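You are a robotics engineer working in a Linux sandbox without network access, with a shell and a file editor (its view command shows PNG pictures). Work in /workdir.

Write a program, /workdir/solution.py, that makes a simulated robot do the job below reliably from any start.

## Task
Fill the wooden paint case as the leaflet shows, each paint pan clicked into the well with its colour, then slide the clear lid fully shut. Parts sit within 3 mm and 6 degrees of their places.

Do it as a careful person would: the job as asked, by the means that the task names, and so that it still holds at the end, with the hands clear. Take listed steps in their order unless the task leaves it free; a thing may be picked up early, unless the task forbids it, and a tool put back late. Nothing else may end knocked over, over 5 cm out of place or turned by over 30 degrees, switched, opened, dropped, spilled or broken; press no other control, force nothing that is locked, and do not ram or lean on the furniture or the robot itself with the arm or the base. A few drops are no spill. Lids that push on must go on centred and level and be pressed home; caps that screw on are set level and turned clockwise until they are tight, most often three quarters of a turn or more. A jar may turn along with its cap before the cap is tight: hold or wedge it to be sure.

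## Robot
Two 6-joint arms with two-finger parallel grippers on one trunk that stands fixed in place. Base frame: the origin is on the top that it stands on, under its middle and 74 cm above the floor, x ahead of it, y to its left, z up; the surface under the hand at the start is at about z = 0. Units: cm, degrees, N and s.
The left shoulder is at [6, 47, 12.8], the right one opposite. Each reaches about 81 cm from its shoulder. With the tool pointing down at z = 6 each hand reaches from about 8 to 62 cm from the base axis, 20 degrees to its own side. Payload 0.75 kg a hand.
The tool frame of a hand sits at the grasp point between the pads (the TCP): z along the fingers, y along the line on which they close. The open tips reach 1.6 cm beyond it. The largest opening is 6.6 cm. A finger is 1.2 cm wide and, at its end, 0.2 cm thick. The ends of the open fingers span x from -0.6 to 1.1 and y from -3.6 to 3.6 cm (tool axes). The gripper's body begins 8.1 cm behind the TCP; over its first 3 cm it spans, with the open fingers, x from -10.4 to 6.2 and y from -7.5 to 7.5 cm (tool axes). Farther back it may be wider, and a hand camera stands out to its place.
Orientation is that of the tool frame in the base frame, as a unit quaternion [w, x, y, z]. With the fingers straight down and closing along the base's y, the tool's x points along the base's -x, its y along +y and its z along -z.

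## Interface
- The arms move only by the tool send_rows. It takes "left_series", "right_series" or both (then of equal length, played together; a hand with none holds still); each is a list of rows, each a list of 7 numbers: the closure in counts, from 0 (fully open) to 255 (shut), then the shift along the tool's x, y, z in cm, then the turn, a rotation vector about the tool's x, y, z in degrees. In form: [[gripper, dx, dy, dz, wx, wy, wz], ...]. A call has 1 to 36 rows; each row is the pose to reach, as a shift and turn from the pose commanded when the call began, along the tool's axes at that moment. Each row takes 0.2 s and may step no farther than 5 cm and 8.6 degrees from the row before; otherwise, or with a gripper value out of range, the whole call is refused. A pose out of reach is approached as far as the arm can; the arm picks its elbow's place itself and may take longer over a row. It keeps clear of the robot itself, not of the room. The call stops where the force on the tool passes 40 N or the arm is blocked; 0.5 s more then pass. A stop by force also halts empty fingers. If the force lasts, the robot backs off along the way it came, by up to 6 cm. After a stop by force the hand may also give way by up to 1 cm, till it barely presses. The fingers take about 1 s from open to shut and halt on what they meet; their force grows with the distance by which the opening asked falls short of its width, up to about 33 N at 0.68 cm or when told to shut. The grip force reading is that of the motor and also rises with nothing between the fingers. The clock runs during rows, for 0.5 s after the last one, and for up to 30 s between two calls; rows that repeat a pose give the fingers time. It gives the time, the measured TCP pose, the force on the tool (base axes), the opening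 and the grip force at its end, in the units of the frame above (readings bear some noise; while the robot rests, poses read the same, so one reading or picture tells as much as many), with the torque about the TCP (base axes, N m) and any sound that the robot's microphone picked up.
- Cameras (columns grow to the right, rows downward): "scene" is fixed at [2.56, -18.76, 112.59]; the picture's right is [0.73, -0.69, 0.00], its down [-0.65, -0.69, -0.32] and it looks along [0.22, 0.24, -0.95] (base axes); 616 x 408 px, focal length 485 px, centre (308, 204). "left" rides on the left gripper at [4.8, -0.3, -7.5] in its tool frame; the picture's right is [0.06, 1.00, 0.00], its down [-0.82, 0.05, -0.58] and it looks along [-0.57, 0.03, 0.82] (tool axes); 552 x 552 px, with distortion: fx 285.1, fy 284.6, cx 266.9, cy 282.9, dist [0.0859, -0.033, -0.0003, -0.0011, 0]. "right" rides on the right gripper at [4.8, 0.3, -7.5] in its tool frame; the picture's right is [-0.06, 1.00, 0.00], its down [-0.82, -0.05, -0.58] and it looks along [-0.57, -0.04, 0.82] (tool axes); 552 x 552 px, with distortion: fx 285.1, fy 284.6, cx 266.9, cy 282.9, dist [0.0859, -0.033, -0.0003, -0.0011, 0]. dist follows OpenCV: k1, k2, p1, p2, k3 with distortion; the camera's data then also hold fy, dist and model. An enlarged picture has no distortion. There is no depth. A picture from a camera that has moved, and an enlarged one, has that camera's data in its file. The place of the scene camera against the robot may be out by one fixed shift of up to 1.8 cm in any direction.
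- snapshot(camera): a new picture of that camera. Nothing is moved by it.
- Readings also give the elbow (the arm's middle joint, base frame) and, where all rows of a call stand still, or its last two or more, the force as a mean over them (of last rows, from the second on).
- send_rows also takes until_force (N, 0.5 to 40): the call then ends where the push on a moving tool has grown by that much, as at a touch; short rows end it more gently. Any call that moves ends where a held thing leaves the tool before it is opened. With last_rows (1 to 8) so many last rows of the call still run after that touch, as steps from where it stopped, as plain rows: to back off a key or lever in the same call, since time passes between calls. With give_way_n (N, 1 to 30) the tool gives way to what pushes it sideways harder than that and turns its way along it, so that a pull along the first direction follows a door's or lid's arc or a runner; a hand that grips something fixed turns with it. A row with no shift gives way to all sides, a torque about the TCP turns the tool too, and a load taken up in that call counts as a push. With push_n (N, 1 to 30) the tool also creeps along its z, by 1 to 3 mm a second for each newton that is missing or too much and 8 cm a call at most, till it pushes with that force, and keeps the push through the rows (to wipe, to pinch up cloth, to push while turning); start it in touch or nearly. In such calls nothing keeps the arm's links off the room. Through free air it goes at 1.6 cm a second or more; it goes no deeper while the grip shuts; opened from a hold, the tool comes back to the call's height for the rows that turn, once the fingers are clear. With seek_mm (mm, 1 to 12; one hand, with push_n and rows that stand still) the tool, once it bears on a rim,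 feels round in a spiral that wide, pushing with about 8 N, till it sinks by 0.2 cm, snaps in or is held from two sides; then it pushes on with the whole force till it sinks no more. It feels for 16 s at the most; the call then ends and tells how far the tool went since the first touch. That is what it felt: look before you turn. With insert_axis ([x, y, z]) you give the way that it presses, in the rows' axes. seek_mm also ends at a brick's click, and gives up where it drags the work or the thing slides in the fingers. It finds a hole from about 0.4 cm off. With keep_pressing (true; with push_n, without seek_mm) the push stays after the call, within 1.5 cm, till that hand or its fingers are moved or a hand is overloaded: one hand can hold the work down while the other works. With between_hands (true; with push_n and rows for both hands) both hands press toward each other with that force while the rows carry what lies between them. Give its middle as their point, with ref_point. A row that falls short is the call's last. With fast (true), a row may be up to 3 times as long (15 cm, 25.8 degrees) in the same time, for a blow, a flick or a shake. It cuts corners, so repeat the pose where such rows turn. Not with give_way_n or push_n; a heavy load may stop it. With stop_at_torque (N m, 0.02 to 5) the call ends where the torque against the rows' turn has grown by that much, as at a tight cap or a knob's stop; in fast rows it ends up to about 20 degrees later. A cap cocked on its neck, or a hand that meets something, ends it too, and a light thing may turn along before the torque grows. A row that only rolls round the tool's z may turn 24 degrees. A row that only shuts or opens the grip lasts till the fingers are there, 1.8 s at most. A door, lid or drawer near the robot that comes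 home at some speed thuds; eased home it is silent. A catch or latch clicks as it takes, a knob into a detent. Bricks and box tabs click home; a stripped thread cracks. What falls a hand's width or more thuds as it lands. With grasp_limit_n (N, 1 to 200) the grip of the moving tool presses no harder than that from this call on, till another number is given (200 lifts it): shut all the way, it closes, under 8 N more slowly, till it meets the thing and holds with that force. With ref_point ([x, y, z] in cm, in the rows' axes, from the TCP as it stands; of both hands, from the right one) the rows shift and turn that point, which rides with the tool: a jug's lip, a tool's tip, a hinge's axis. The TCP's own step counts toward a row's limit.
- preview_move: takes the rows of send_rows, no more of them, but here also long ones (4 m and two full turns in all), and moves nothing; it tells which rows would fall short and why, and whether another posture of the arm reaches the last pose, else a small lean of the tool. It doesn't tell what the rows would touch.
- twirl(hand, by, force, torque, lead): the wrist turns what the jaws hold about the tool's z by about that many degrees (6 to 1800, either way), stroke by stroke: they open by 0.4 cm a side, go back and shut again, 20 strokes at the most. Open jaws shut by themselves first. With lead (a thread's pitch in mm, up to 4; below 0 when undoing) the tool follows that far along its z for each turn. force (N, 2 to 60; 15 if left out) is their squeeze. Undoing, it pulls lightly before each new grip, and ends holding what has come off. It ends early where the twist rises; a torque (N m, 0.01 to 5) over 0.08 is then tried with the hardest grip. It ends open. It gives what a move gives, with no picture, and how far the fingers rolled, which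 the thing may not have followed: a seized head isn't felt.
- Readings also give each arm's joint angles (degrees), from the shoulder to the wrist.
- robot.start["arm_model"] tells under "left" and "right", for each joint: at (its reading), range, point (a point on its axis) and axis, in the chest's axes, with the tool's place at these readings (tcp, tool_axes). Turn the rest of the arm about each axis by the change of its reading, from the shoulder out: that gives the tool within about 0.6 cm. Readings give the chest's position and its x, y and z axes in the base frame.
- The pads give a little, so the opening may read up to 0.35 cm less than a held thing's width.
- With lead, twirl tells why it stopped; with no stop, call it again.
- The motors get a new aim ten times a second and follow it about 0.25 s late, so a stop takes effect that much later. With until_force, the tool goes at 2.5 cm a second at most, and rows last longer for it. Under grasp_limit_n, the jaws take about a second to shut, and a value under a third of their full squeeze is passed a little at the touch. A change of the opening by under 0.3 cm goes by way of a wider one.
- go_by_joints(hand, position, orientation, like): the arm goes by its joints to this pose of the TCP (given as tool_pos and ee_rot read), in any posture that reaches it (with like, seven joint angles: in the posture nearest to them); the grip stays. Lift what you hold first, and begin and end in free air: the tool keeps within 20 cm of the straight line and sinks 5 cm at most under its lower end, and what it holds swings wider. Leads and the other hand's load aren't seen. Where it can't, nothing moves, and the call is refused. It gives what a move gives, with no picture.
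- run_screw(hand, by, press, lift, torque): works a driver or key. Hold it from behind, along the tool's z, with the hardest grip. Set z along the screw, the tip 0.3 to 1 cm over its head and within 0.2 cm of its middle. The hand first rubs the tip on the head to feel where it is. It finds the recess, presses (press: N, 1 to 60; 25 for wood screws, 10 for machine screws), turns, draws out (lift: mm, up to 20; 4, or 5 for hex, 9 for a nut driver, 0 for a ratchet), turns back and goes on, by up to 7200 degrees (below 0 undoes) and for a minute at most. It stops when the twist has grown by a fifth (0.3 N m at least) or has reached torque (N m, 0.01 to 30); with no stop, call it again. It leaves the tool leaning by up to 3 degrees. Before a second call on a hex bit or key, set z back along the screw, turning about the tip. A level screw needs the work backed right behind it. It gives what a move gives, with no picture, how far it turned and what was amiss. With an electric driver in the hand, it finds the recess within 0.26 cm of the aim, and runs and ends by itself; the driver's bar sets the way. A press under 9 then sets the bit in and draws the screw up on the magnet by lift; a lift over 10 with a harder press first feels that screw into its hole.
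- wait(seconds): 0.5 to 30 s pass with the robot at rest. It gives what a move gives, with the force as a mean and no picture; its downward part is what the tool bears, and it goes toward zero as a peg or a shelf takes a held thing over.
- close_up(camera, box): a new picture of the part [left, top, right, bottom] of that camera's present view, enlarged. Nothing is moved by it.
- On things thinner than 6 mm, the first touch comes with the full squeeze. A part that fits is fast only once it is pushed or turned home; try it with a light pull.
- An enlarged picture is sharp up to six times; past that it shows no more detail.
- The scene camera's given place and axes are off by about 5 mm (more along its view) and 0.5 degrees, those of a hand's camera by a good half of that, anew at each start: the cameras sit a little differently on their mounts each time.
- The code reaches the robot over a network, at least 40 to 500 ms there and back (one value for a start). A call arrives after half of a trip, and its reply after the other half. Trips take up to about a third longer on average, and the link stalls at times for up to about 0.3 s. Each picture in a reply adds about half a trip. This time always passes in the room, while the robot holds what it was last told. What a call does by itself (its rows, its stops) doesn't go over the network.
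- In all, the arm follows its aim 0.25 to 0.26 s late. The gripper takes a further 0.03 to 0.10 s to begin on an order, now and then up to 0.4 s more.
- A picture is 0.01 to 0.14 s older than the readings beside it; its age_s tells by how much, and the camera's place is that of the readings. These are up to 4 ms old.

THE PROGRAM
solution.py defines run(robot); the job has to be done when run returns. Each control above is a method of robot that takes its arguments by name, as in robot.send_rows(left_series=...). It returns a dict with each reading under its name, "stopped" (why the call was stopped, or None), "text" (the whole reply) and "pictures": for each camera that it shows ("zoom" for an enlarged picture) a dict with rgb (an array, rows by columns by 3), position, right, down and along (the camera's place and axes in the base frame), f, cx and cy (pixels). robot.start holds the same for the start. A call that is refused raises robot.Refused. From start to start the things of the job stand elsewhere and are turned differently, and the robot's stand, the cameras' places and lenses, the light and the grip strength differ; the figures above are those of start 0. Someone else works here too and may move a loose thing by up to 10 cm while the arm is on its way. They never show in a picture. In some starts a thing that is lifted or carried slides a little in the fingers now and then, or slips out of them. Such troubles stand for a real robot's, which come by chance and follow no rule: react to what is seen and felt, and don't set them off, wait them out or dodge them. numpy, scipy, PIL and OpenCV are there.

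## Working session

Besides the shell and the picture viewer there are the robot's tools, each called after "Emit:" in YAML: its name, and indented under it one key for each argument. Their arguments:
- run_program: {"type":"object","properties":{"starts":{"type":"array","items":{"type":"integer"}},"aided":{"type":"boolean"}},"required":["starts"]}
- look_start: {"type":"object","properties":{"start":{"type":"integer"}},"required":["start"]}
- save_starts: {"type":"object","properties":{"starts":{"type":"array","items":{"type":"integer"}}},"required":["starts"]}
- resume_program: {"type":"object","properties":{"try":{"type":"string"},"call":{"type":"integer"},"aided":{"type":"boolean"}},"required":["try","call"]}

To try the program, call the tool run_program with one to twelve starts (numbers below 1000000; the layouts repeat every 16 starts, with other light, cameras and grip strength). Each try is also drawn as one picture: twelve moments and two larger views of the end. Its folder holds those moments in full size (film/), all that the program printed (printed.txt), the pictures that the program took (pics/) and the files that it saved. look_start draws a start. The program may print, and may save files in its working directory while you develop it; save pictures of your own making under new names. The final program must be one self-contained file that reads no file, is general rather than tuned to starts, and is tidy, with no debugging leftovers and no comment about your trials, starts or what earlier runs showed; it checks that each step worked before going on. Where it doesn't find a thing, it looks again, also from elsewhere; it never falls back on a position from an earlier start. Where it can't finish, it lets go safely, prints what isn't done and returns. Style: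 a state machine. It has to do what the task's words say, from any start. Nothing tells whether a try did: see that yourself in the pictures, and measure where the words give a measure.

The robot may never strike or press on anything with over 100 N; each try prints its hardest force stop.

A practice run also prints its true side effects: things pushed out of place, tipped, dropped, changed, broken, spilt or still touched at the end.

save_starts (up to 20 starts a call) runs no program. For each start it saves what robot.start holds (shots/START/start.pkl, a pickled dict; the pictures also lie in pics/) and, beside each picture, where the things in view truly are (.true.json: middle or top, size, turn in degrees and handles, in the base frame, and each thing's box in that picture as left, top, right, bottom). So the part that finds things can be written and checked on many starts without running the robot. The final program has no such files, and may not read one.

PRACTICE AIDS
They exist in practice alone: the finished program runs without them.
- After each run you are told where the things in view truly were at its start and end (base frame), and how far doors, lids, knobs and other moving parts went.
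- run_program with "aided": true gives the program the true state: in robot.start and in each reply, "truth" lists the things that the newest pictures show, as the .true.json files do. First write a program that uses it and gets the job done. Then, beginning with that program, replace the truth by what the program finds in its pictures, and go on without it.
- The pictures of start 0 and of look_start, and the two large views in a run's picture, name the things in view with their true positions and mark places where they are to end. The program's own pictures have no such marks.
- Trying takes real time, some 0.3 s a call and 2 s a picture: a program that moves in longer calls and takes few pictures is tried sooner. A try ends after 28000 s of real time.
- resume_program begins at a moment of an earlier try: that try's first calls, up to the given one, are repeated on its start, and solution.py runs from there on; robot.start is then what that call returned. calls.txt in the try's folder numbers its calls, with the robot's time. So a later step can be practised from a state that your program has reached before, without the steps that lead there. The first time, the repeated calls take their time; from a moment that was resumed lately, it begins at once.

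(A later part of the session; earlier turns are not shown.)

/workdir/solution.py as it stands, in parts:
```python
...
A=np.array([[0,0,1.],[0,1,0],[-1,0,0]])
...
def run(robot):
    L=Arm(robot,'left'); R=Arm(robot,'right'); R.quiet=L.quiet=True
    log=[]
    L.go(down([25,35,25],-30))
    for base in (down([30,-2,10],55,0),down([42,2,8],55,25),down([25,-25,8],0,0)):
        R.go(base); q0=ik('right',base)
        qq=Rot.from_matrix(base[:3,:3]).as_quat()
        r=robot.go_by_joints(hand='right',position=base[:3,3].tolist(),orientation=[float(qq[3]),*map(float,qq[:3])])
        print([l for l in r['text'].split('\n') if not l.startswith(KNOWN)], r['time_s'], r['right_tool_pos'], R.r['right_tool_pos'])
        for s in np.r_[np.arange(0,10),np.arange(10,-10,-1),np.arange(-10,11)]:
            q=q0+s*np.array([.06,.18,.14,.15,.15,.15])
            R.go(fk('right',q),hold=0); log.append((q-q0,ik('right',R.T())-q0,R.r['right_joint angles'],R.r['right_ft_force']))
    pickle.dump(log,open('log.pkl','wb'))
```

View /workdir/tmp/a.png

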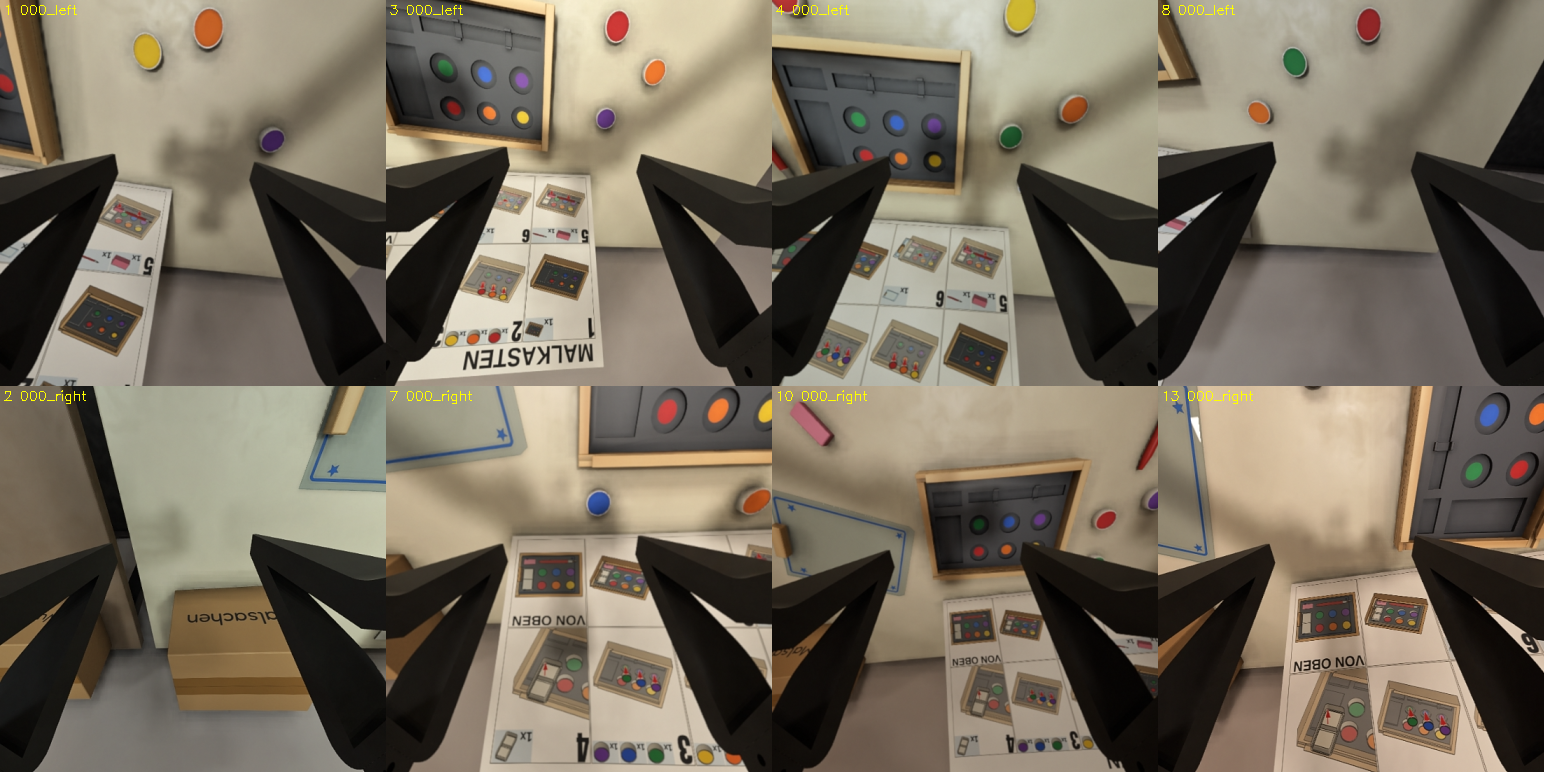

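```bash
cd /workdir; mkdir -p src
cat > src/00_base.py <<'E'
"""Fill the paint case as its leaflet shows and slide the lid shut.

Both arms first calibrate themselves by looking at the case, whose shape is known.  Every part is
then located, in the hand and in the case, by fitting its edges to the pictures of a hand camera.
Units are cm, degrees, N and s; a pose is a 4 x 4 matrix.
"""
import itertools
import math
from collections import namedtuple

import cv2
import numpy as np
from scipy.optimize import least_squares
from scipy.spatial import ConvexHull
from scipy.spatial.transform import Rotation


class Trouble(Exception):
    """A step did not work; the state machine decides how to go on."""


# ---------------------------------------------------------------------------------------------
# Poses and solids
# ---------------------------------------------------------------------------------------------

inv = np.linalg.inv
norm = np.linalg.norm
UP = np.array([0.0, 0.0, 1.0])


def turn(x=0.0, y=0.0, z=0.0):
    """Rotation matrix of a rotation vector."""
    return cv2.Rodrigues(np.radians([x, y, z]))[0]


def rotvec(R):
    return np.degrees(Rotation.from_matrix(R).as_rotvec())


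def pose(p=(0, 0, 0), R=None):
    T = np.eye(4)
    T[:3, 3] = p
    if R is not None:
        T[:3, :3] = R
    return T


def flat(x, y, yaw=0.0, z=0.0):
    """Pose of something that lies level."""
    return pose((x, y, z), turn(z=yaw))


def twist(v):
    """Pose from a shift and a rotation vector."""
    return pose(v[:3], turn(*v[3:]))


def untwist(T):
    return np.r_[T[:3, 3], rotvec(T[:3, :3])]


def raised(T, dz):
    return pose((0, 0, dz)) @ T


def apply(T, points):
    return np.asarray(points, float) @ T[:3, :3].T + T[:3, 3]


def yaw_of(T):
    return math.degrees(math.atan2(T[1, 0], T[0, 0]))


def tilt_of(T):
    return math.degrees(math.acos(np.clip(T[2, 2], -1, 1)))


def levelled(T, z=0.0):
    return flat(T[0, 3], T[1, 3], yaw_of(T), z)


def wrap(angle, period=360.0):
    return (angle + period / 2) % period - period / 2


def apart(A, B):
    """Horizontal distance between two poses."""
    return norm(A[:2, 3] - B[:2, 3])


def tool_down(p, yaw=0.0, pitch=0.0):
    """Tool pose with the fingers down, leaning by pitch toward the heading yaw."""
    return pose(p, turn(z=yaw) @ turn(y=-pitch) @ np.diag([-1.0, 1.0, -1.0]))


def corners(xs, ys, zs):
    return np.array(list(itertools.product(xs, ys, zs)), float)


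def ring(radius, z, n=32, centre=(0.0, 0.0)):
    a = np.arange(n) * 2 * np.pi / n
    return np.c_[centre[0] + radius * np.cos(a), centre[1] + radius * np.sin(a), np.full(n, z)]


class Solid:
    """A convex body, kept as its faces' planes."""

    def __init__(self, points, planes=None):
        self.points = np.asarray(points, float)
        if planes is None:
            planes = np.unique(ConvexHull(self.points).equations.round(6), axis=0)
        self.planes = planes

    def at(self, T):
        return Solid(apply(T, self.points), self.planes @ inv(T))

    def distance(self, points):
        """Distance of the points from the body (a lower bound; negative inside)."""
        return (points @ self.planes[:, :3].T + self.planes[:, 3]).max(axis=-1)

    def hides(self, points, eye, margin):
        """Which points the body, grown by margin, hides from the eye."""
        start = points @ self.planes[:, :3].T + self.planes[:, 3] - margin
        end = self.planes[:, :3] @ eye + self.planes[:, 3] - margin
        cross = start / (start - end + 1e-12)
        enter = np.where(start > 0, cross, 0).max(axis=1)
        leave = np.where(end > 0, cross, 1).min(axis=1)
        return ~((start > 0) & (end > 0)).any(axis=1) & (enter < leave)


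def box(xs, ys, zs):
    return Solid(corners(xs, ys, zs))


E
cat > src/10_arm.py <<'E'
# ---------------------------------------------------------------------------------------------
# Arms
# ---------------------------------------------------------------------------------------------

UPPER_ARM, FOREARM, HAND, ELBOW_KINK = 30.594, 30.0, 19.97, 11.31
LINK_TO_TOOL = np.array([[0.0, 0.0, 1.0], [0.0, 1.0, 0.0], [-1.0, 0.0, 0.0]])
JOINT_MIN = np.array([-165, -98, 33, -110, 15, -165])
JOINT_MAX = np.array([165, 64, 173, 110, 120, 165])
JOINT_SLACK = np.array([0.08, 0.25, 0.25, 0.2, 0.2, 0.25])
WIDEST = 6.6
FINGERTIP = 1.6

# Calibration: joint offsets, camera on its mount, shift of the base, sag under the arm's weight.
CAL_SIGMA = np.r_[[3.0] * 6, [0.3] * 3, [0.4] * 3, [0.6] * 3, [0.3] * 3]


def finger_solids(width):
    """The two fingers in the tool frame: a wedge and a knuckle each."""
    solids = []
    for s in (1, -1):
        y = s * width / 2
        wedge = np.r_[corners((-0.6, 0.6), (y, y + s * 0.2), (FINGERTIP,)),
                      corners((-2.75, 2.75), (y, y + s * 2.2), (-5.0,))]
        solids += [Solid(wedge), box((-3.5, 3.55), (y, y + s * 2.3), (-8.1, -5.3))]
    return solids


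def hand_points(width):
    """Points on the skin of the hand, in the tool frame."""
    points = []
    for h in (0, 0.5, 1, 1.6, 2.3, 3.2, 4.5, 6.6, 8.5):
        half, thick = min(0.6 + 0.33 * h, 3.5), min(0.2 + 0.3 * h, 2.3)
        ys = np.array([width / 2, width / 2 + thick])
        points.append(corners((-half, 0, half), np.r_[ys, -ys], (FINGERTIP - h,)))
    points.append(corners(np.linspace(-4, 6.2, 4), np.linspace(-7.5, 7.5, 6), (-8.1, -11.1)))
    points.append(corners((-7, -10.4), (-4, 0, 4), (-8.1, -11.1)))
    points.append(corners((-13.5, -9, -4, 4), (-4, 0, 4), (-11.5, -15, -19)))
    return np.concatenate(points)


class Arm:
    """One arm: its calibrated kinematics, its hand camera and moves that allow for friction."""

    def __init__(self, robot, side):
        self.robot, self.side = robot, side
        self.sign = 1 if side == "left" else -1
        self.shoulder = np.add(robot.start["chest position"],
                               robot.start["arm_model"][side]["point"][1])
        self.cal = np.zeros(len(CAL_SIGMA))
        self.balance = np.ones(3)
        self.closure = 0
        self.heard = ""
        self.read(robot.start)
        self.mount = inv(self.nominal(self.q)) @ camera_pose(robot.start["pictures"][side])
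        self.aim = self.q.copy()

    # Kinematics.  Joint vectors are in terms of the readings; poses are true ones.

    def links(self, q):
        waist = turn(z=q[0])
        elbow = self.shoulder + waist @ turn(y=q[1] + ELBOW_KINK)[:, 2] * UPPER_ARM
        forearm = waist @ turn(y=q[1] + q[2] - 90)
        wrist = elbow + forearm[:, 0] * FOREARM
        R = forearm @ turn(x=q[3]) @ turn(y=q[4]) @ turn(x=q[5]) @ LINK_TO_TOOL
        return elbow, wrist, pose(wrist + HAND * R[:, 2], R)

    def nominal(self, q):
        return self.links(q)[2]

    def nominal_joints(self, T):
        w = T[:3, 3] - HAND * T[:3, 2] - self.shoulder
        r, d = math.hypot(w[0], w[1]), norm(w)
        if not 3 < d < UPPER_ARM + FOREARM:
            return None
        waist = math.degrees(math.atan2(w[1], w[0]))
        inner = math.acos((UPPER_ARM ** 2 + FOREARM ** 2 - d * d) / (2 * UPPER_ARM * FOREARM))
        rise = math.acos((UPPER_ARM ** 2 + d * d - FOREARM ** 2) / (2 * UPPER_ARM * d))
        elbow = 180 + ELBOW_KINK - math.degrees(inner)
        shoulder = 90 - ELBOW_KINK - math.degrees(math.atan2(w[2], r) + rise)
        M = (turn(z=waist) @ turn(y=shoulder + elbow - 90)).T @ T[:3, :3] @ LINK_TO_TOOL.T
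        wrist = math.atan2(M[1, 0], -M[2, 0]), math.acos(np.clip(M[0, 0], -1, 1)), \
            math.atan2(M[0, 1], M[0, 2])
        return np.r_[waist, shoulder, elbow, np.degrees(wrist)]

    @staticmethod
    def levers(q):
        """How much of the arm's weight bears on shoulder, elbow and wrist (0 to 1)."""
        wrist = math.cos(math.radians(q[1] + q[2] + q[4] - 90))
        elbow = 0.8 * math.cos(math.radians(q[1] + q[2] - 90)) + 0.2 * wrist
        shoulder = 0.55 * math.sin(math.radians(q[1] + ELBOW_KINK)) + 0.45 * elbow
        return np.array([shoulder, elbow, wrist])

    def offsets(self, q, cal):
        offsets = cal[:6].copy()
        offsets[[1, 2, 4]] += cal[15:18] * self.levers(q)
        return offsets

    def forward(self, q, cal=None):
        cal = self.cal if cal is None else cal
        return pose(cal[12:15]) @ self.nominal(q + self.offsets(q, cal))

    def camera(self, q, cal=None):
        cal = self.cal if cal is None else cal
        return self.forward(q, cal) @ self.mount @ twist(cal[6:12])

    def joints(self, T):
        """Joints that put the tool at T, or None if it is out of reach."""
        q = self.nominal_joints(pose(-self.cal[12:15]) @ T)
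        if q is None:
            return None
        q = q - self.offsets(q - self.cal[:6], self.cal)
        return q if np.all((q >= JOINT_MIN) & (q <= JOINT_MAX)) else None

    @property
    def tool(self):
        return self.forward(self.q)

    def heading(self, p):
        """Direction of a point as seen from the shoulder."""
        return math.degrees(math.atan2(p[1] - self.shoulder[1], p[0] - self.shoulder[0]))

    def skin(self, q, hand):
        """Points on the hand and the forearm."""
        elbow, wrist, T = self.links(q + self.cal[:6])
        forearm = np.linspace(wrist, elbow, 6)[:, None] + corners((-3, 3), (-3, 3), (-3,))
        return np.r_[apply(T, hand), forearm.reshape(-1, 3)] + self.cal[12:15]

    # Motion

    def read(self, reply):
        w, x, y, z = reply[self.side + "_ee_rot"]
        T = pose(reply[self.side + "_tool_pos"], Rotation.from_quat([x, y, z, w]).as_matrix())
        self.q = self.nominal_joints(T)
        self.width = reply[self.side + "_width"]
        self.force = np.array(reply[self.side + "_ft_force"])

    def sync(self):
        """Command the present pose outright, so that the commanded pose is known."""
        T = self.nominal(self.q + self.drag(self.q, np.zeros(6)))
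        x, y, z, w = Rotation.from_matrix(T[:3, :3]).as_quat().tolist()
        try:
            self.read(self.robot.go_by_joints(hand=self.side, position=T[:3, 3].tolist(),
                                              orientation=[w, x, y, z]))
            self.aim = self.nominal_joints(T)
        except self.robot.Refused:
            self.aim = self.q.copy()

    def drag(self, q, way):
        """How far the aim has to lead the joints for them to move the given way (+1, 0, -1)."""
        load = max(self.levers(q)[0], 0.1)
        sag = np.array([0, 1.4 * load - 0.1, 0.35, 0, 0.05, 0])
        friction = np.array([0.08, 0.35 + 0.55 * load, 0.2, 0.12, 0.1, 0.15])
        return way * friction - sag

    def send(self, aims, **options):
        """Send one row for each aim.  Tells whether all of them ran."""
        back = inv(self.nominal(self.aim))
        rows = [[int(self.closure), *untwist(back @ self.nominal(a)).tolist()] for a in aims]
        reply = self.robot.send_rows(**{self.side + "_series": rows}, **options)
        self.read(reply)
        self.heard += reply["text"]
        if reply["stopped"] or "out of reach" in reply["text"]:
            self.aim = self.q.copy()
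            return False
        self.aim = np.array(aims[-1])
        return True

    def drive(self, aims, **options):
        """Send any number of aims, in as many calls as the rows' limits need."""
        chain, last = [], self.aim
        for aim in aims:
            step = untwist(inv(self.nominal(last)) @ self.nominal(aim))
            n = math.ceil(max(norm(step[:3]) / 4.5, norm(step[3:]) / 7.5, 0.01))
            chain += list(np.linspace(last, aim, n + 1)[1:])
            last = aim
        while chain:
            back = inv(self.nominal(self.aim))
            n = 1
            while n < min(36, len(chain)) and norm(untwist(back @ self.nominal(chain[n]))[3:]) < 140:
                n += 1
            if not self.send(chain[:n], **options):
                return False
            chain = chain[n:]
        return True

    def follow(self, path, speed=3.2):
        """Move along a path of joint vectors, at speed cm a row."""
        path = np.array([self.q, *path])
        poses = [self.nominal(q) for q in path]
        steps = [untwist(inv(a) @ b) for a, b in zip(poses, poses[1:])]
        clock = np.cumsum([0] + [max(norm(s[:3]) / speed, norm(s[3:]) / min(2.2 * speed, 6.5), 1e-6)
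                                 for s in steps])
        rows = math.ceil(clock[-1]) + 1
        ticks = np.cumsum([0.5] + [1.0] * (rows - 2) + [0.5])
        way, last, aims = np.zeros(6), self.q, []
        for t in ticks / ticks[-1] * clock[-1]:
            q = np.array([np.interp(t, clock, column) for column in path.T])
            way = np.where(np.abs(q - last) > 0.02, np.sign(q - last), way)
            aims.append(q + self.drag(q, way))
            last = q
        return self.drive(aims)

    def line(self, start, end):
        """Joint path for a straight move between two poses, or None if it is out of reach."""
        step = untwist(inv(start) @ end)
        n = math.ceil(max(norm(step[:3]), norm(step[3:]) / 4, 1))
        path = [self.joints(start @ twist(step * k / n)) for k in range(1, n + 1)]
        if any(q is None for q in path) or np.abs(np.diff(path, axis=0)).max(initial=0) > 45:
            return None
        return path

    def glide(self, goal, speed=2.0):
        """Move straight to the goal."""
        path = self.line(self.tool, goal) or [self.joints(goal)]
        if path[-1] is None or np.abs(path[0] - self.q).max() > 45:
            raise Trouble(f"the {self.side} hand cannot reach where it has to go")
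        return self.follow(path, speed)

    def nudge(self, target, movable):
        """Aim the movable joints so that they come to rest at the target."""
        way = np.sign(target - self.q)
        lead = way * np.maximum(way * (self.aim - self.q), way * self.drag(self.q, 0.7 * way))
        return self.drive([np.where(movable, target + lead, self.aim)])

    def settle(self, goal, point=(0, 0, 0), tolerance=0.06, height=0.25, tries=8):
        """Bring a point that rides with the tool to where it is when the tool is at goal.

        The large joints stick and slip, so they only come near and the wrist does the rest.
        Gives the horizontal error that is left.
        """
        target, place = self.joints(goal), apply(goal, point)
        if target is None:
            raise Trouble(f"the {self.side} hand cannot reach where it has to go")

        def miss(q):
            T = self.forward(q)
            return np.r_[apply(T, point) - place, rotvec(T[:3, :3] @ goal[:3, :3].T)]

        for _ in range(tries):
            error = miss(self.q)
            if norm(error[:2]) < tolerance and abs(error[2]) < height \
                    and norm(error[3:5]) < 1.2 and abs(error[5]) < 0.5:
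                break
            slopes = np.array([(miss(self.q + d) - error) / 0.1 for d in 0.1 * np.eye(6)]).T
            left = error + slopes[:, 3:] @ np.linalg.lstsq(slopes[[0, 1, 5], 3:], -error[[0, 1, 5]],
                                                          rcond=0.02)[0]
            movable = np.r_[[abs(left[2]) > 0.8 * height or norm(left[3:5]) > 0.9] * 3, [False] * 3]
            movable &= np.abs(target - self.q) > 0.5 * JOINT_SLACK
            change = np.where(movable, target - self.q, 0)
            change[3:] = np.linalg.lstsq(slopes[[0, 1, 5], 3:], -(error + slopes @ change)[[0, 1, 5]],
                                         rcond=0.02)[0]
            movable[3:] = np.abs(change[3:]) > np.array([0.06, 0.06, 0.25])
            self.nudge(self.q + change, movable)
        return norm(miss(self.q)[:2])

    def grip(self, width, **options):
        """Open or shut the fingers to a width."""
        self.closure = round(255 * np.clip(1 - width / WIDEST, 0, 1))
        self.send([self.aim], **options)


E
cat > src/20_view.py <<'E'
# ---------------------------------------------------------------------------------------------
# Pictures and edge fitting
# ---------------------------------------------------------------------------------------------

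TABLE_TINT = np.array([1.07, 1.0, 0.82])
PAINT = dict(red=(2, 9, 0.6), orange=(22, 8, 0.66), yellow=(44, 8, 0.66),
             green=(131, 30, 0.36), blue=(222, 18, 0.45), purple=(277, 22, 0.36))
PINK = (350, 14, 0.3)

# What grows across an edge, toward its inside, as weights on red, green and blue.
BRIGHT, DARK, ANY = (0.34, 0.33, 0.33), (-0.34, -0.33, -0.33), (0, 0, 0)
TINT = dict(red=(1, -0.5, -0.5), orange=(1, 0, -1), yellow=(0.5, 0.5, -1),
            green=(-0.8, 1, -0.2), blue=(-0.8, -0.2, 1), purple=(0.3, -1, 0.7))

Blob = namedtuple("Blob", "colour pixel outline")
Fit = namedtuple("Fit", "pose score count weight")


def camera_pose(picture):
    u, _, v = np.linalg.svd(np.array([picture["right"], picture["down"], picture["along"]]).T)
    return pose(picture["position"], u @ v)


def segment(a, b, inward, contrast, spacing=0.4):
    """Samples along a straight edge: place, direction, way to the inside, contrast."""
    a, b = np.array(a, float), np.array(b, float)
    n = max(2, round(norm(b - a) / spacing))
    places = a + ((np.arange(n) + 0.7) / (n + 0.4))[:, None] * (b - a)
    return np.c_[places, np.tile(np.r_[(b - a) / norm(b - a), inward, contrast], (n, 1))]


def rectangle(xs, ys, z, contrast, spacing=0.4):
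    edges = []
    for k, s in ((0, 1), (1, -1)):
        edges.append(segment((xs[0], ys[k], z), (xs[1], ys[k], z), (0, s, 0), contrast, spacing))
        edges.append(segment((xs[k], ys[0], z), (xs[k], ys[1], z), (s, 0, 0), contrast, spacing))
    return np.concatenate(edges)


def circle(centre, radius, z, contrast, n=24):
    out = ring(1, 0, n)
    return np.c_[ring(radius, z, n, centre), np.cross(UP, out), -out, np.tile(contrast, (n, 1))]


def silhouette(points, eye, contrast, spacing=0.2):
    """Samples along the outline that a convex cloud of points shows to the eye."""
    middle = points.mean(axis=0)
    along = (middle - eye) / norm(middle - eye)
    across = np.linalg.svd(along[None])[2][1:]
    seen = (points - eye) @ across.T / np.maximum((points - eye) @ along, 0.1)[:, None]
    loop = points[cv2.convexHull(seen.astype(np.float32), returnPoints=False)[:, 0]]
    loop = np.r_[loop, loop[:1]]
    length = np.cumsum(np.r_[0, norm(np.diff(loop, axis=0), axis=1)])
    marks = np.arange(spacing / 2, length[-1], spacing)
    k = np.searchsorted(length, marks) - 1
    direction = (loop[k + 1] - loop[k]) / (length[k + 1] - length[k])[:, None]
    places = loop[k] + direction * (marks - length[k])[:, None]
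    return np.c_[places, direction, middle - places, np.tile(contrast, (len(k), 1))]


class View:
    """A picture with the pose of its camera."""

    def __init__(self, picture, T, balance, hand=()):
        self.place(T)
        self.hand = hand
        self.rgb = picture["rgb"].astype(np.float32) * (balance / 255).astype(np.float32)
        self.smooth = cv2.GaussianBlur(self.rgb, (0, 0), 0.7)
        self.hsv = cv2.cvtColor(self.smooth, cv2.COLOR_RGB2HSV)
        self.focal = np.array([picture["f"], picture.get("fy", picture["f"])], float)
        self.centre = np.array([picture["cx"], picture["cy"]], float) - 0.5
        self.lens = np.array(picture.get("dist", np.zeros(5)), float)
        self.size = np.array(self.rgb.shape[1::-1])

    def place(self, T):
        self.pose, self.back, self.eye = T, inv(T), T[:3, 3]

    def project(self, points):
        c = apply(self.back, points)
        x, y = (c[:, :2] / np.maximum(c[:, 2:], 1e-3)).T
        k1, k2, p1, p2, k3 = self.lens
        r = np.minimum(x * x + y * y, 2.2)
        gain = 1 + r * (k1 + r * (k2 + r * k3))
        x, y = np.clip(x, -9, 9), np.clip(y, -9, 9)
        bent = np.c_[x * gain + 2 * p1 * x * y + p2 * (r + 2 * x * x),
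                     y * gain + 2 * p2 * x * y + p1 * (r + 2 * y * y)]
        return bent * self.focal + self.centre

    def on_plane(self, pixels, z):
        """Where the pixels' rays meet the level plane at height z."""
        plain = ((np.reshape(pixels, (-1, 1, 2)) - self.centre) / self.focal).astype(float)
        plain = cv2.undistortPoints(plain, np.eye(3), self.lens)[:, 0]
        rays = np.c_[plain, np.ones(len(plain))] @ self.pose[:3, :3].T
        reach = (z - self.eye[2]) / np.minimum(rays[:, 2], -1e-3)
        return self.eye + rays * np.where(reach > 0, reach, 1e4)[:, None]

    def sees(self, points, covers=(), margin=0.1, border=3):
        """Which points lie in the picture, hidden neither by the fingers nor by the covers."""
        pixels = self.project(points)
        seen = np.all((pixels > border) & (pixels < self.size - 1 - border), axis=1)
        for solids, grown in ((self.hand, 0.12), (covers, margin)):
            for solid in solids:
                seen &= ~solid.hides(points, self.eye, grown)
        return seen

    def sample(self, image, pixels):
        pixels = pixels.astype(np.float32)
        return cv2.remap(image, pixels[..., 0], pixels[..., 1], cv2.INTER_LINEAR,
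                         borderMode=cv2.BORDER_REPLICATE)

    def mask(self, hue, spread, saturation):
        h, s, v = self.hsv.transpose(2, 0, 1)
        return (np.abs(wrap(h - hue)) < spread) & (s > saturation) & (v > 0.13)

    @staticmethod
    def patches(mask, colour=None, least=12):
        outlines = cv2.findContours(mask.astype(np.uint8), cv2.RETR_EXTERNAL, cv2.CHAIN_APPROX_NONE)[0]
        blobs = []
        for outline in outlines:
            m = cv2.moments(outline)
            if m["m00"] >= least:
                blobs.append(Blob(colour, np.array([m["m10"], m["m01"]]) / m["m00"], outline[:, 0]))
        return blobs

    def paint_blobs(self, least=12):
        return [blob for colour in PAINT for blob in self.patches(self.mask(*PAINT[colour]), colour, least)]

    def footprint(self, blob, z):
        """Middle, length, width and direction of a blob, were it to lie at height z."""
        points = self.on_plane(blob.outline, z)[:, :2].astype(np.float32)
        middle, (a, b), angle = cv2.minAreaRect(points)
        return np.array(middle), max(a, b), min(a, b), angle if a >= b else angle + 90

    def find_edges(self, pixels, normals, contrast, reach):
        """Search along the normals for each edge: its distance and whether there is one."""
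        steps = np.arange(-reach - 0.5, reach + 0.6, 0.5)
        profile = self.sample(self.smooth, pixels[:, None] + steps[:, None] * normals[:, None])
        slope = (profile[:, 2:] - profile[:, :-2]) / (profile.mean(axis=(1, 2))[:, None, None] + 0.08)
        steps = steps[1:-1]
        signed = np.einsum("nsc,nc->ns", slope, contrast)
        strength = np.where(contrast.any(axis=1)[:, None], signed, norm(slope, axis=2) * 0.6)
        peaks = np.zeros_like(strength)
        inner = strength[:, 1:-1]
        peaks[:, 1:-1] = inner * ((inner >= strength[:, :-2]) & (inner >= strength[:, 2:]))
        k = np.clip((np.sqrt(np.maximum(peaks, 0)) * (1 - 0.5 * (steps / reach) ** 2)).argmax(axis=1),
                    1, len(steps) - 2)
        rows = np.arange(len(k))
        a, b, c = strength[rows, k - 1], strength[rows, k], strength[rows, k + 1]
        fine = np.clip(0.5 * (a - c) / np.minimum(a - 2 * b + c, -1e-9), -0.5, 0.5)
        return steps[k] + 0.5 * fine, peaks[rows, k] > 0.025

    def fit(self, edges_for, start, sigma, reach=8.0, covers=(), frame=None):
        """Fit an edge model, beginning at the pose start.

        sigma tells how far the pose may be from start, as shift and turn in the given frame.
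        The score is the share of the visible samples that have an edge where the model has one.
        """
        frame = start if frame is None else frame
        rest = inv(frame) @ start
        prior = np.diag(1 / np.square(sigma))
        x, T = np.zeros(6), start
        stages = [reach] + [r for r in (14, 9, 6, 4, 2.5) if r < reach] + [2.0, 2.0]
        for stage in stages:
            edges = edges_for(apply(inv(T), self.eye))
            edges = edges[self.sees(apply(T, edges[:, :3]), covers)]
            if len(edges) < 8:
                return Fit(start, 0.0, 0, np.zeros((6, 6)))
            points = edges[:, :3]
            pixels = self.project(apply(T, points))
            along = self.project(apply(T, points + 0.01 * edges[:, 3:6])) - pixels
            inside = self.project(apply(T, points + 0.01 * edges[:, 6:9])) - pixels
            normals = along[:, ::-1] * [-1, 1] / (norm(along, axis=1)[:, None] + 1e-12)
            normals *= np.where((normals * inside).sum(axis=1) < 0, -1, 1)[:, None]
            offset, found = self.find_edges(pixels, normals, edges[:, 9:], stage)
            slopes = np.array([((self.project(apply(frame @ twist(x + d) @ rest, points)) - pixels)
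                                * normals).sum(axis=1) * 1e3 for d in 1e-3 * np.eye(6)]).T
            step = np.zeros(6)
            for scale in (0.7, 0.5, 0.35, 0.25, 0.25):
                weight = found / (1 + ((offset - slopes @ step) / (scale * stage)) ** 2)
                weighted = slopes.T * weight
                step = np.linalg.solve(weighted @ slopes + prior, weighted @ offset - prior @ x)
            x += step
            T = frame @ twist(x) @ rest
        good = found & (np.abs(offset - slopes @ step) < 1.0)
        return Fit(T, good.mean(), int(good.sum()), weighted @ slopes)

    def constellation(self, marks, slack):
        """Level poses at which coloured discs (colour, x, y, z, radius) match the paint blobs."""
        blobs = self.paint_blobs(least=6)
        pairs = []
        for k, (colour, x, y, z, radius) in enumerate(marks):
            for blob in (b for b in blobs if b.colour == colour):
                middle, length, width, _ = self.footprint(blob, z)
                if 1.1 * radius < width < 2.7 * radius and length < 5 * radius:
                    pairs.append((k, complex(x, y), complex(*middle)))
        if len(pairs) < 3:
            return []
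        mark, model, seen = map(np.array, zip(*pairs))
        guesses = {}
        for i, j in itertools.combinations(range(len(pairs)), 2):
            if mark[i] == mark[j]:
                continue
            spin = (seen[j] - seen[i]) / (model[j] - model[i])
            if abs(abs(spin) - 1) > slack:
                continue
            error = np.abs(seen[i] + spin * (model - model[i]) - seen)
            hits = np.flatnonzero(error < 0.3 + 2.5 * slack)
            if len(set(mark[hits])) >= 3:
                a, b = model[hits], seen[hits]
                spin = np.vdot(a - a.mean(), b - b.mean())
                origin = b.mean() - a.mean() * spin / abs(spin)
                guesses[tuple(hits)] = (len(set(mark[hits])),
                                        flat(origin.real, origin.imag, np.angle(spin, deg=True)))
        return sorted(guesses.values(), key=lambda guess: -guess[0])


E
cat > src/30_shapes.py <<'E'
# ---------------------------------------------------------------------------------------------
# The things.  Each has its origin under its middle; the case's x points to its open end.
# ---------------------------------------------------------------------------------------------

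WELL_FLOOR, TRAY_TOP, GROOVE_FLOOR, CASE_TOP = 1.75, 2.2, 3.4, 4.3
WELLS = dict(red=(2.7, 4.4), orange=(-2.3, 4.4), yellow=(-7.3, 4.4),
             green=(2.7, -0.6), blue=(-2.3, -0.6), purple=(-7.3, -0.6))
RECESSES = dict(palette=((5.625, 9.775), (-2.475, 6.275)), eraser=((5.325, 9.675), (-5.975, -3.825)),
                brush=((-9.95, 4.35), (-5.6, -4.2)))
CASE_WALLS = [box((-11.5, 10.1), (7.6, 8.6), (0, CASE_TOP)), box((-11.5, 10.1), (-8.6, -7.6), (0, CASE_TOP)),
              box((-11.5, -10.5), (-8.6, 8.6), (0, CASE_TOP)), box((10.5, 11.5), (-8.6, 8.6), (0, GROOVE_FLOOR))]
CASE_BLOCK = box((-11.5, 11.5), (-8.6, 8.6), (0, CASE_TOP))
PAINT_RADIUS, PAINT_LEVEL = 1.45, 1.5


def rounded_block(length, width, height, corner, bevel):
    """Points on a block with round upright corners and bevelled upper and lower edges."""
    points = []
    for a in np.radians([0, 30, 60, 90]):
        radius, rise = corner - bevel * (1 - math.cos(a)), bevel * (1 - math.sin(a))
        for z in (rise, height - rise):
            arc = ring(radius, z, 24)
            arc[:, :2] += np.sign(arc[:, :2].round(9)) * [length / 2 - corner, width / 2 - corner]
            points.append(arc)
    return np.concatenate(points)


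PAN_SKIN = np.r_[ring(1.6, 0.0, 64), ring(1.6, 1.5, 64)]
ERASER_SKIN = rounded_block(4.2, 2.0, 1.5, 0.2, 0.15)
PALETTE_SKIN = rounded_block(4.0, 8.6, 1.5, 0.5, 0.08)
BRUSH_SKIN = np.concatenate([ring(r, x, 24)[:, [2, 0, 1]] + (0, 0, 0.6)
                             for x, r in ((-3.6, 0.6), (5.0, 0.6), (6.9, 0.3), (7.0, 0.18))])
KNOB_SKIN = rounded_block(1.5, 5.5, 1.8, 0.15, 0.1) + (10.0, 0, 0.3)


def case_edges(eye, filled):
    sunk = []
    for colour, well in WELLS.items():
        if colour in filled:
            sunk.append(circle(well, PAINT_RADIUS, WELL_FLOOR + PAINT_LEVEL, DARK, 32))
        else:
            sunk += [circle(well, 0.9, WELL_FLOOR, TINT[colour]), circle(well, 1.66, TRAY_TOP, DARK)]
    sunk += [rectangle(*sides, TRAY_TOP, DARK) for name, sides in RECESSES.items() if name not in filled]
    sunk = np.concatenate(sunk)
    for wall in CASE_WALLS:
        sunk = sunk[~wall.hides(sunk[:, :3], eye, 0.1)]
    rim = [segment((-11.5, -8.6, CASE_TOP), (-11.5, 8.6, CASE_TOP), (1, 0, 0), ANY),
           segment((-10.5, -7.6, CASE_TOP), (-10.5, 7.6, CASE_TOP), (-1, 0, 0), BRIGHT),
           segment((11.5, -7.6, GROOVE_FLOOR), (11.5, 7.6, GROOVE_FLOOR), (-1, 0, 0), ANY),
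           segment((10.5, -7.6, GROOVE_FLOOR), (10.5, 7.6, GROOVE_FLOOR), (1, 0, 0), BRIGHT)]
    for s in (1, -1):
        rim += [segment((-11.5, s * 8.6, CASE_TOP), (10.1, s * 8.6, CASE_TOP), (0, -s, 0), ANY),
                segment((-10.5, s * 7.6, CASE_TOP), (10.1, s * 7.6, CASE_TOP), (0, s, 0), BRIGHT)]
    return np.concatenate([sunk, *rim])


def case_marks(filled):
    return [(colour, *well, WELL_FLOOR + PAINT_LEVEL, PAINT_RADIUS) if colour in filled
            else (colour, *well, WELL_FLOOR, 0.9) for colour, well in WELLS.items()]


E
cat > dev/build.sh <<'E'
#!/bin/bash
# usage: build.sh [dev files...]  -> solution.py
cd /workdir; cat src/*.py "$@" > solution.py; python3 -c "import ast;ast.parse(open('solution.py').read())"
E
chmod +x dev/build.sh
cat > dev/ex1.py <<'E'
import pickle
np.set_printoptions(suppress=True,linewidth=200,precision=2)
class Spy:
    def __init__(s,robot): s.r=robot; s.start=robot.start; s.Refused=robot.Refused; s.log=[]; s.truth={}; s.note(robot.start)
    def note(s,r):
        for t in r.get('truth',[]) or []: s.truth[t['name']]=t
    def __getattr__(s,n):
        def f(**kw):
            r=getattr(s.r,n)(**kw); s.note(r); s.last=r
            extra=[l[:250] for l in r['text'].split('\n') if not l.startswith(('time_s','left_','right_','chest','left joints allow','right joints allow','stops so far','taken')) and 'times; it has' not in l]
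            if extra: print('   >>',r.get('time_s'),extra)
            return r
        return f
def run(robot):
    robot=Spy(robot); arms=[Arm(robot,s) for s in ('left','right')]; shots=[]; lags=[]
    def go(a,T):
        q=a.joints(T)
        if q is None: return False
        mid=a.joints(raised(T,5)); q0=a.q.copy()
        a.follow(list(np.linspace(a.q,q,12))); lags.append((a.side,q0,q,a.aim.copy(),a.q.copy(),a.force,robot.last[a.side+'_wrist_torque'])); return True
    def snap(a,tag):
        p=robot.snapshot(camera=a.side)['pictures'][a.side]; shots.append((a.side,tag,a.q.copy(),a.width,p))
    def park(a): go(a,tool_down((26,a.sign*47,26),0,0))
    for a in arms: a.sync(); park(a)
    for a in arms:
        s=a.sign
        for r,h,z,p in ((30,0,32,-15),(32,-30,32,-15),(32,-60,32,-15),(32,-90,32,-15),(45,-70,30,0),(45,-45,30,0),(42,-20,30,0),(40,-45,30,25)):
            h*=s; go(a,tool_down((6+r*math.cos(math.radians(h)),47*s+r*math.sin(math.radians(h)),z),h,p)); snap(a,'survey')
        c=np.array(robot.truth['wooden paint case']['centre'][:2]); h=a.heading(c)
        for dy,back,z,p in ((0,8,20,0),(-90,0,16,0),(-150,0,12,0),(0,2,11,25),(0,0,11,0),(90,0,12,0),(150,0,16,0),(0,6,14,-10)):
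            u=np.array([math.cos(math.radians(h)),math.sin(math.radians(h))])
            for extra in (0,8,16,24):
                T=tool_down((*(c-u*back),z),h,p+extra)@pose(R=turn(z=dy))
                if go(a,T): snap(a,'case'); break
        park(a)
    for n,t in robot.truth.items():
        if any(k in n for k in ('carton','leaflet','case','purple','orange')): continue
        c=np.array(t['centre']); a=arms[0] if c[1]>0 else arms[1]
        if 'lid' in n: c[:2]+=6*np.array([math.cos(math.radians(t['yaw'])),math.sin(math.radians(t['yaw']))])
        if c[0]>44 or norm(c[:2])<18: continue
        go(a,tool_down((*c[:2],15),a.heading(c),8))
        for dy,z in ((0,9),(90,9)):
            if go(a,tool_down((*c[:2],z),a.heading(c)+dy*a.sign,0)): snap(a,n)
        go(a,tool_down((*c[:2],15),a.heading(c),8)); park(a)
    pickle.dump(dict(shots=shots,lags=lags,truth=robot.truth,start={k:v for k,v in robot.start.items()}),open('log.pkl','wb'))
E
dev/build.sh dev/ex1.py
```

```text
(no output)
```

Emit:
run_program:
  starts: [4,9,10]
  aided: true

```text
start 4: the program ran to its end; ended at 216 s after 122 calls; force stops 0; side effects: none; picture: runs/008_start4/film.png
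truly, at the start (base frame, cm): wooden paint case middle [34.0, 4.0, 2.2], turned -90.0 degrees; mixing palette middle [19.7, -28.6, 0.8], turned -32.0 degrees; paint brush middle [38.6, -13.4, 0.6], turned -165.0 degrees; eraser middle [25.1, -12.7, 0.8], turned 171.0 degrees; clear sliding lid middle [38.3, -38.9, 1.1], turned 113.0 degrees; yellow paint pan middle [22.0, 20.3, 0.8], turned -151.0 degrees; orange paint pan middle [30.6, 29.0, 0.8], turned 108.0 degrees; red paint pan middle [21.9, -3.7, 0.8], turned -70.0 degrees; purple paint pan middle [17.7, 4.7, 0.8], turned -128.0 degrees; blue paint pan middle [41.9, 26.1, 0.8], turned 13.0 degrees; green paint pan middle [34.3, 21.9, 0.8], turned -78.0 degrees; leaflet middle [61.1, 4.0, 13.3], turned -90.0 degrees
truly, at the end (base frame, cm): wooden paint case middle [34.0, 4.0, 2.2], turned -90.0 degrees; mixing palette middle [19.7, -28.6, 0.8], turned -32.0 degrees; paint brush middle [38.6, -13.4, 0.6], turned -165.0 degrees; eraser middle [25.1, -12.7, 0.8], turned 171.0 degrees; clear sliding lid middle [38.3, -38.9, 1.1], turned 113.0 degrees; yellow paint pan middle [22.0, 20.3, 0.8], turned -151.0 degrees; orange paint pan middle [30.6, 29.0, 0.8], turned 108.0 degrees; red paint pan middle [21.9, -3.7, 0.8], turned -70.0 degrees; purple paint pan middle [17.7, 4.7, 0.8], turned -128.0 degrees; blue paint pan middle [41.9, 26.1, 0.8], turned 13.0 degrees; green paint pan middle [34.3, 21.9, 0.8], turned -78.0 degrees; taped stock carton middle [63.5, -45.0, 6.5], turned -88.0 degrees

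start 9: the program ran to its end; ended at 214 s after 115 calls; force stops 0; side effects: none; picture: runs/008_start9/film.png
truly, at the start (base frame, cm): wooden paint case middle [36.9, 3.0, 2.2], turned -101.0 degrees; mixing palette middle [19.0, 5.0, 0.8], turned -97.0 degrees; paint brush middle [11.6, 17.7, 0.6], turned 94.0 degrees; eraser middle [13.7, -1.9, 0.8], turned 66.0 degrees; clear sliding lid middle [29.9, -33.0, 1.1], turned 168.0 degrees; yellow paint pan middle [28.8, 24.0, 0.8], turned 64.0 degrees; orange paint pan middle [45.3, 22.1, 0.8], turned -89.0 degrees; red paint pan middle [21.6, 12.5, 0.8], turned -5.0 degrees; purple paint pan middle [35.4, 26.7, 0.8], turned -3.0 degrees; blue paint pan middle [22.9, 24.6, 0.8], turned 94.0 degrees; green paint pan middle [37.2, 34.0, 0.8], turned -32.0 degrees; leaflet middle [60.6, 3.0, 13.3], turned -93.0 degrees
truly, at the end (base frame, cm): wooden paint case middle [36.9, 3.0, 2.2], turned -101.0 degrees; mixing palette middle [19.0, 5.0, 0.8], turned -97.0 degrees; paint brush middle [11.6, 17.7, 0.6], turned 94.0 degrees; eraser middle [13.7, -1.9, 0.8], turned 66.0 degrees; clear sliding lid middle [29.9, -33.0, 1.1], turned 168.0 degrees; yellow paint pan middle [28.8, 24.0, 0.8], turned 64.0 degrees; orange paint pan middle [45.3, 22.1, 0.8], turned -89.0 degrees; red paint pan middle [21.6, 12.5, 0.8], turned -5.0 degrees; purple paint pan middle [35.4, 26.7, 0.8], turned -3.0 degrees; blue paint pan middle [22.9, 24.6, 0.8], turned 94.0 degrees; green paint pan middle [37.2, 34.0, 0.8], turned -32.0 degrees; taped stock carton middle [63.5, -45.0, 6.5], turned -88.0 degrees

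start 10: the program ran to its end; ended at 208 s after 108 calls; force stops 0; side effects: none; picture: runs/008_start10/film.png
truly, at the start (base frame, cm): wooden paint case middle [35.3, 0.5, 2.2], turned -92.0 degrees; mixing palette middle [11.7, -5.0, 0.8], turned -127.0 degrees; paint brush middle [22.8, 22.8, 0.6], turned -9.0 degrees; eraser middle [20.3, -22.7, 0.8], turned -148.0 degrees; clear sliding lid middle [38.3, -26.3, 1.1], turned -111.0 degrees; yellow paint pan middle [18.8, 28.5, 0.8], turned 95.0 degrees; orange paint pan middle [14.8, 12.5, 0.8], turned 4.0 degrees; red paint pan middle [36.5, 18.7, 0.8], turned 43.0 degrees; purple paint pan middle [34.1, 25.7, 0.8], turned 64.0 degrees; blue paint pan middle [40.4, 32.2, 0.8], turned 10.0 degrees; green paint pan middle [45.0, 19.7, 0.8], turned 121.0 degrees; leaflet middle [60.7, 10.6, 13.3], turned -89.0 degrees
truly, at the end (base frame, cm): wooden paint case middle [35.3, 0.5, 2.2], turned -92.0 degrees; mixing palette middle [11.7, -5.0, 0.8], turned -127.0 degrees; paint brush middle [22.8, 22.8, 0.6], turned -9.0 degrees; eraser middle [20.3, -22.7, 0.8], turned -148.0 degrees; clear sliding lid middle [38.3, -26.3, 1.1], turned -111.0 degrees; yellow paint pan middle [18.8, 28.5, 0.8], turned 95.0 degrees; orange paint pan middle [14.8, 12.5, 0.8], turned 4.0 degrees; red paint pan middle [36.5, 18.7, 0.8], turned 43.0 degrees; purple paint pan middle [34.1, 25.7, 0.8], turned 64.0 degrees; blue paint pan middle [40.4, 32.2, 0.8], turned 10.0 degrees; green paint pan middle [45.0, 19.7, 0.8], turned 121.0 degrees; taped stock carton middle [63.5, -45.0, 6.5], turned -88.0 degrees
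```

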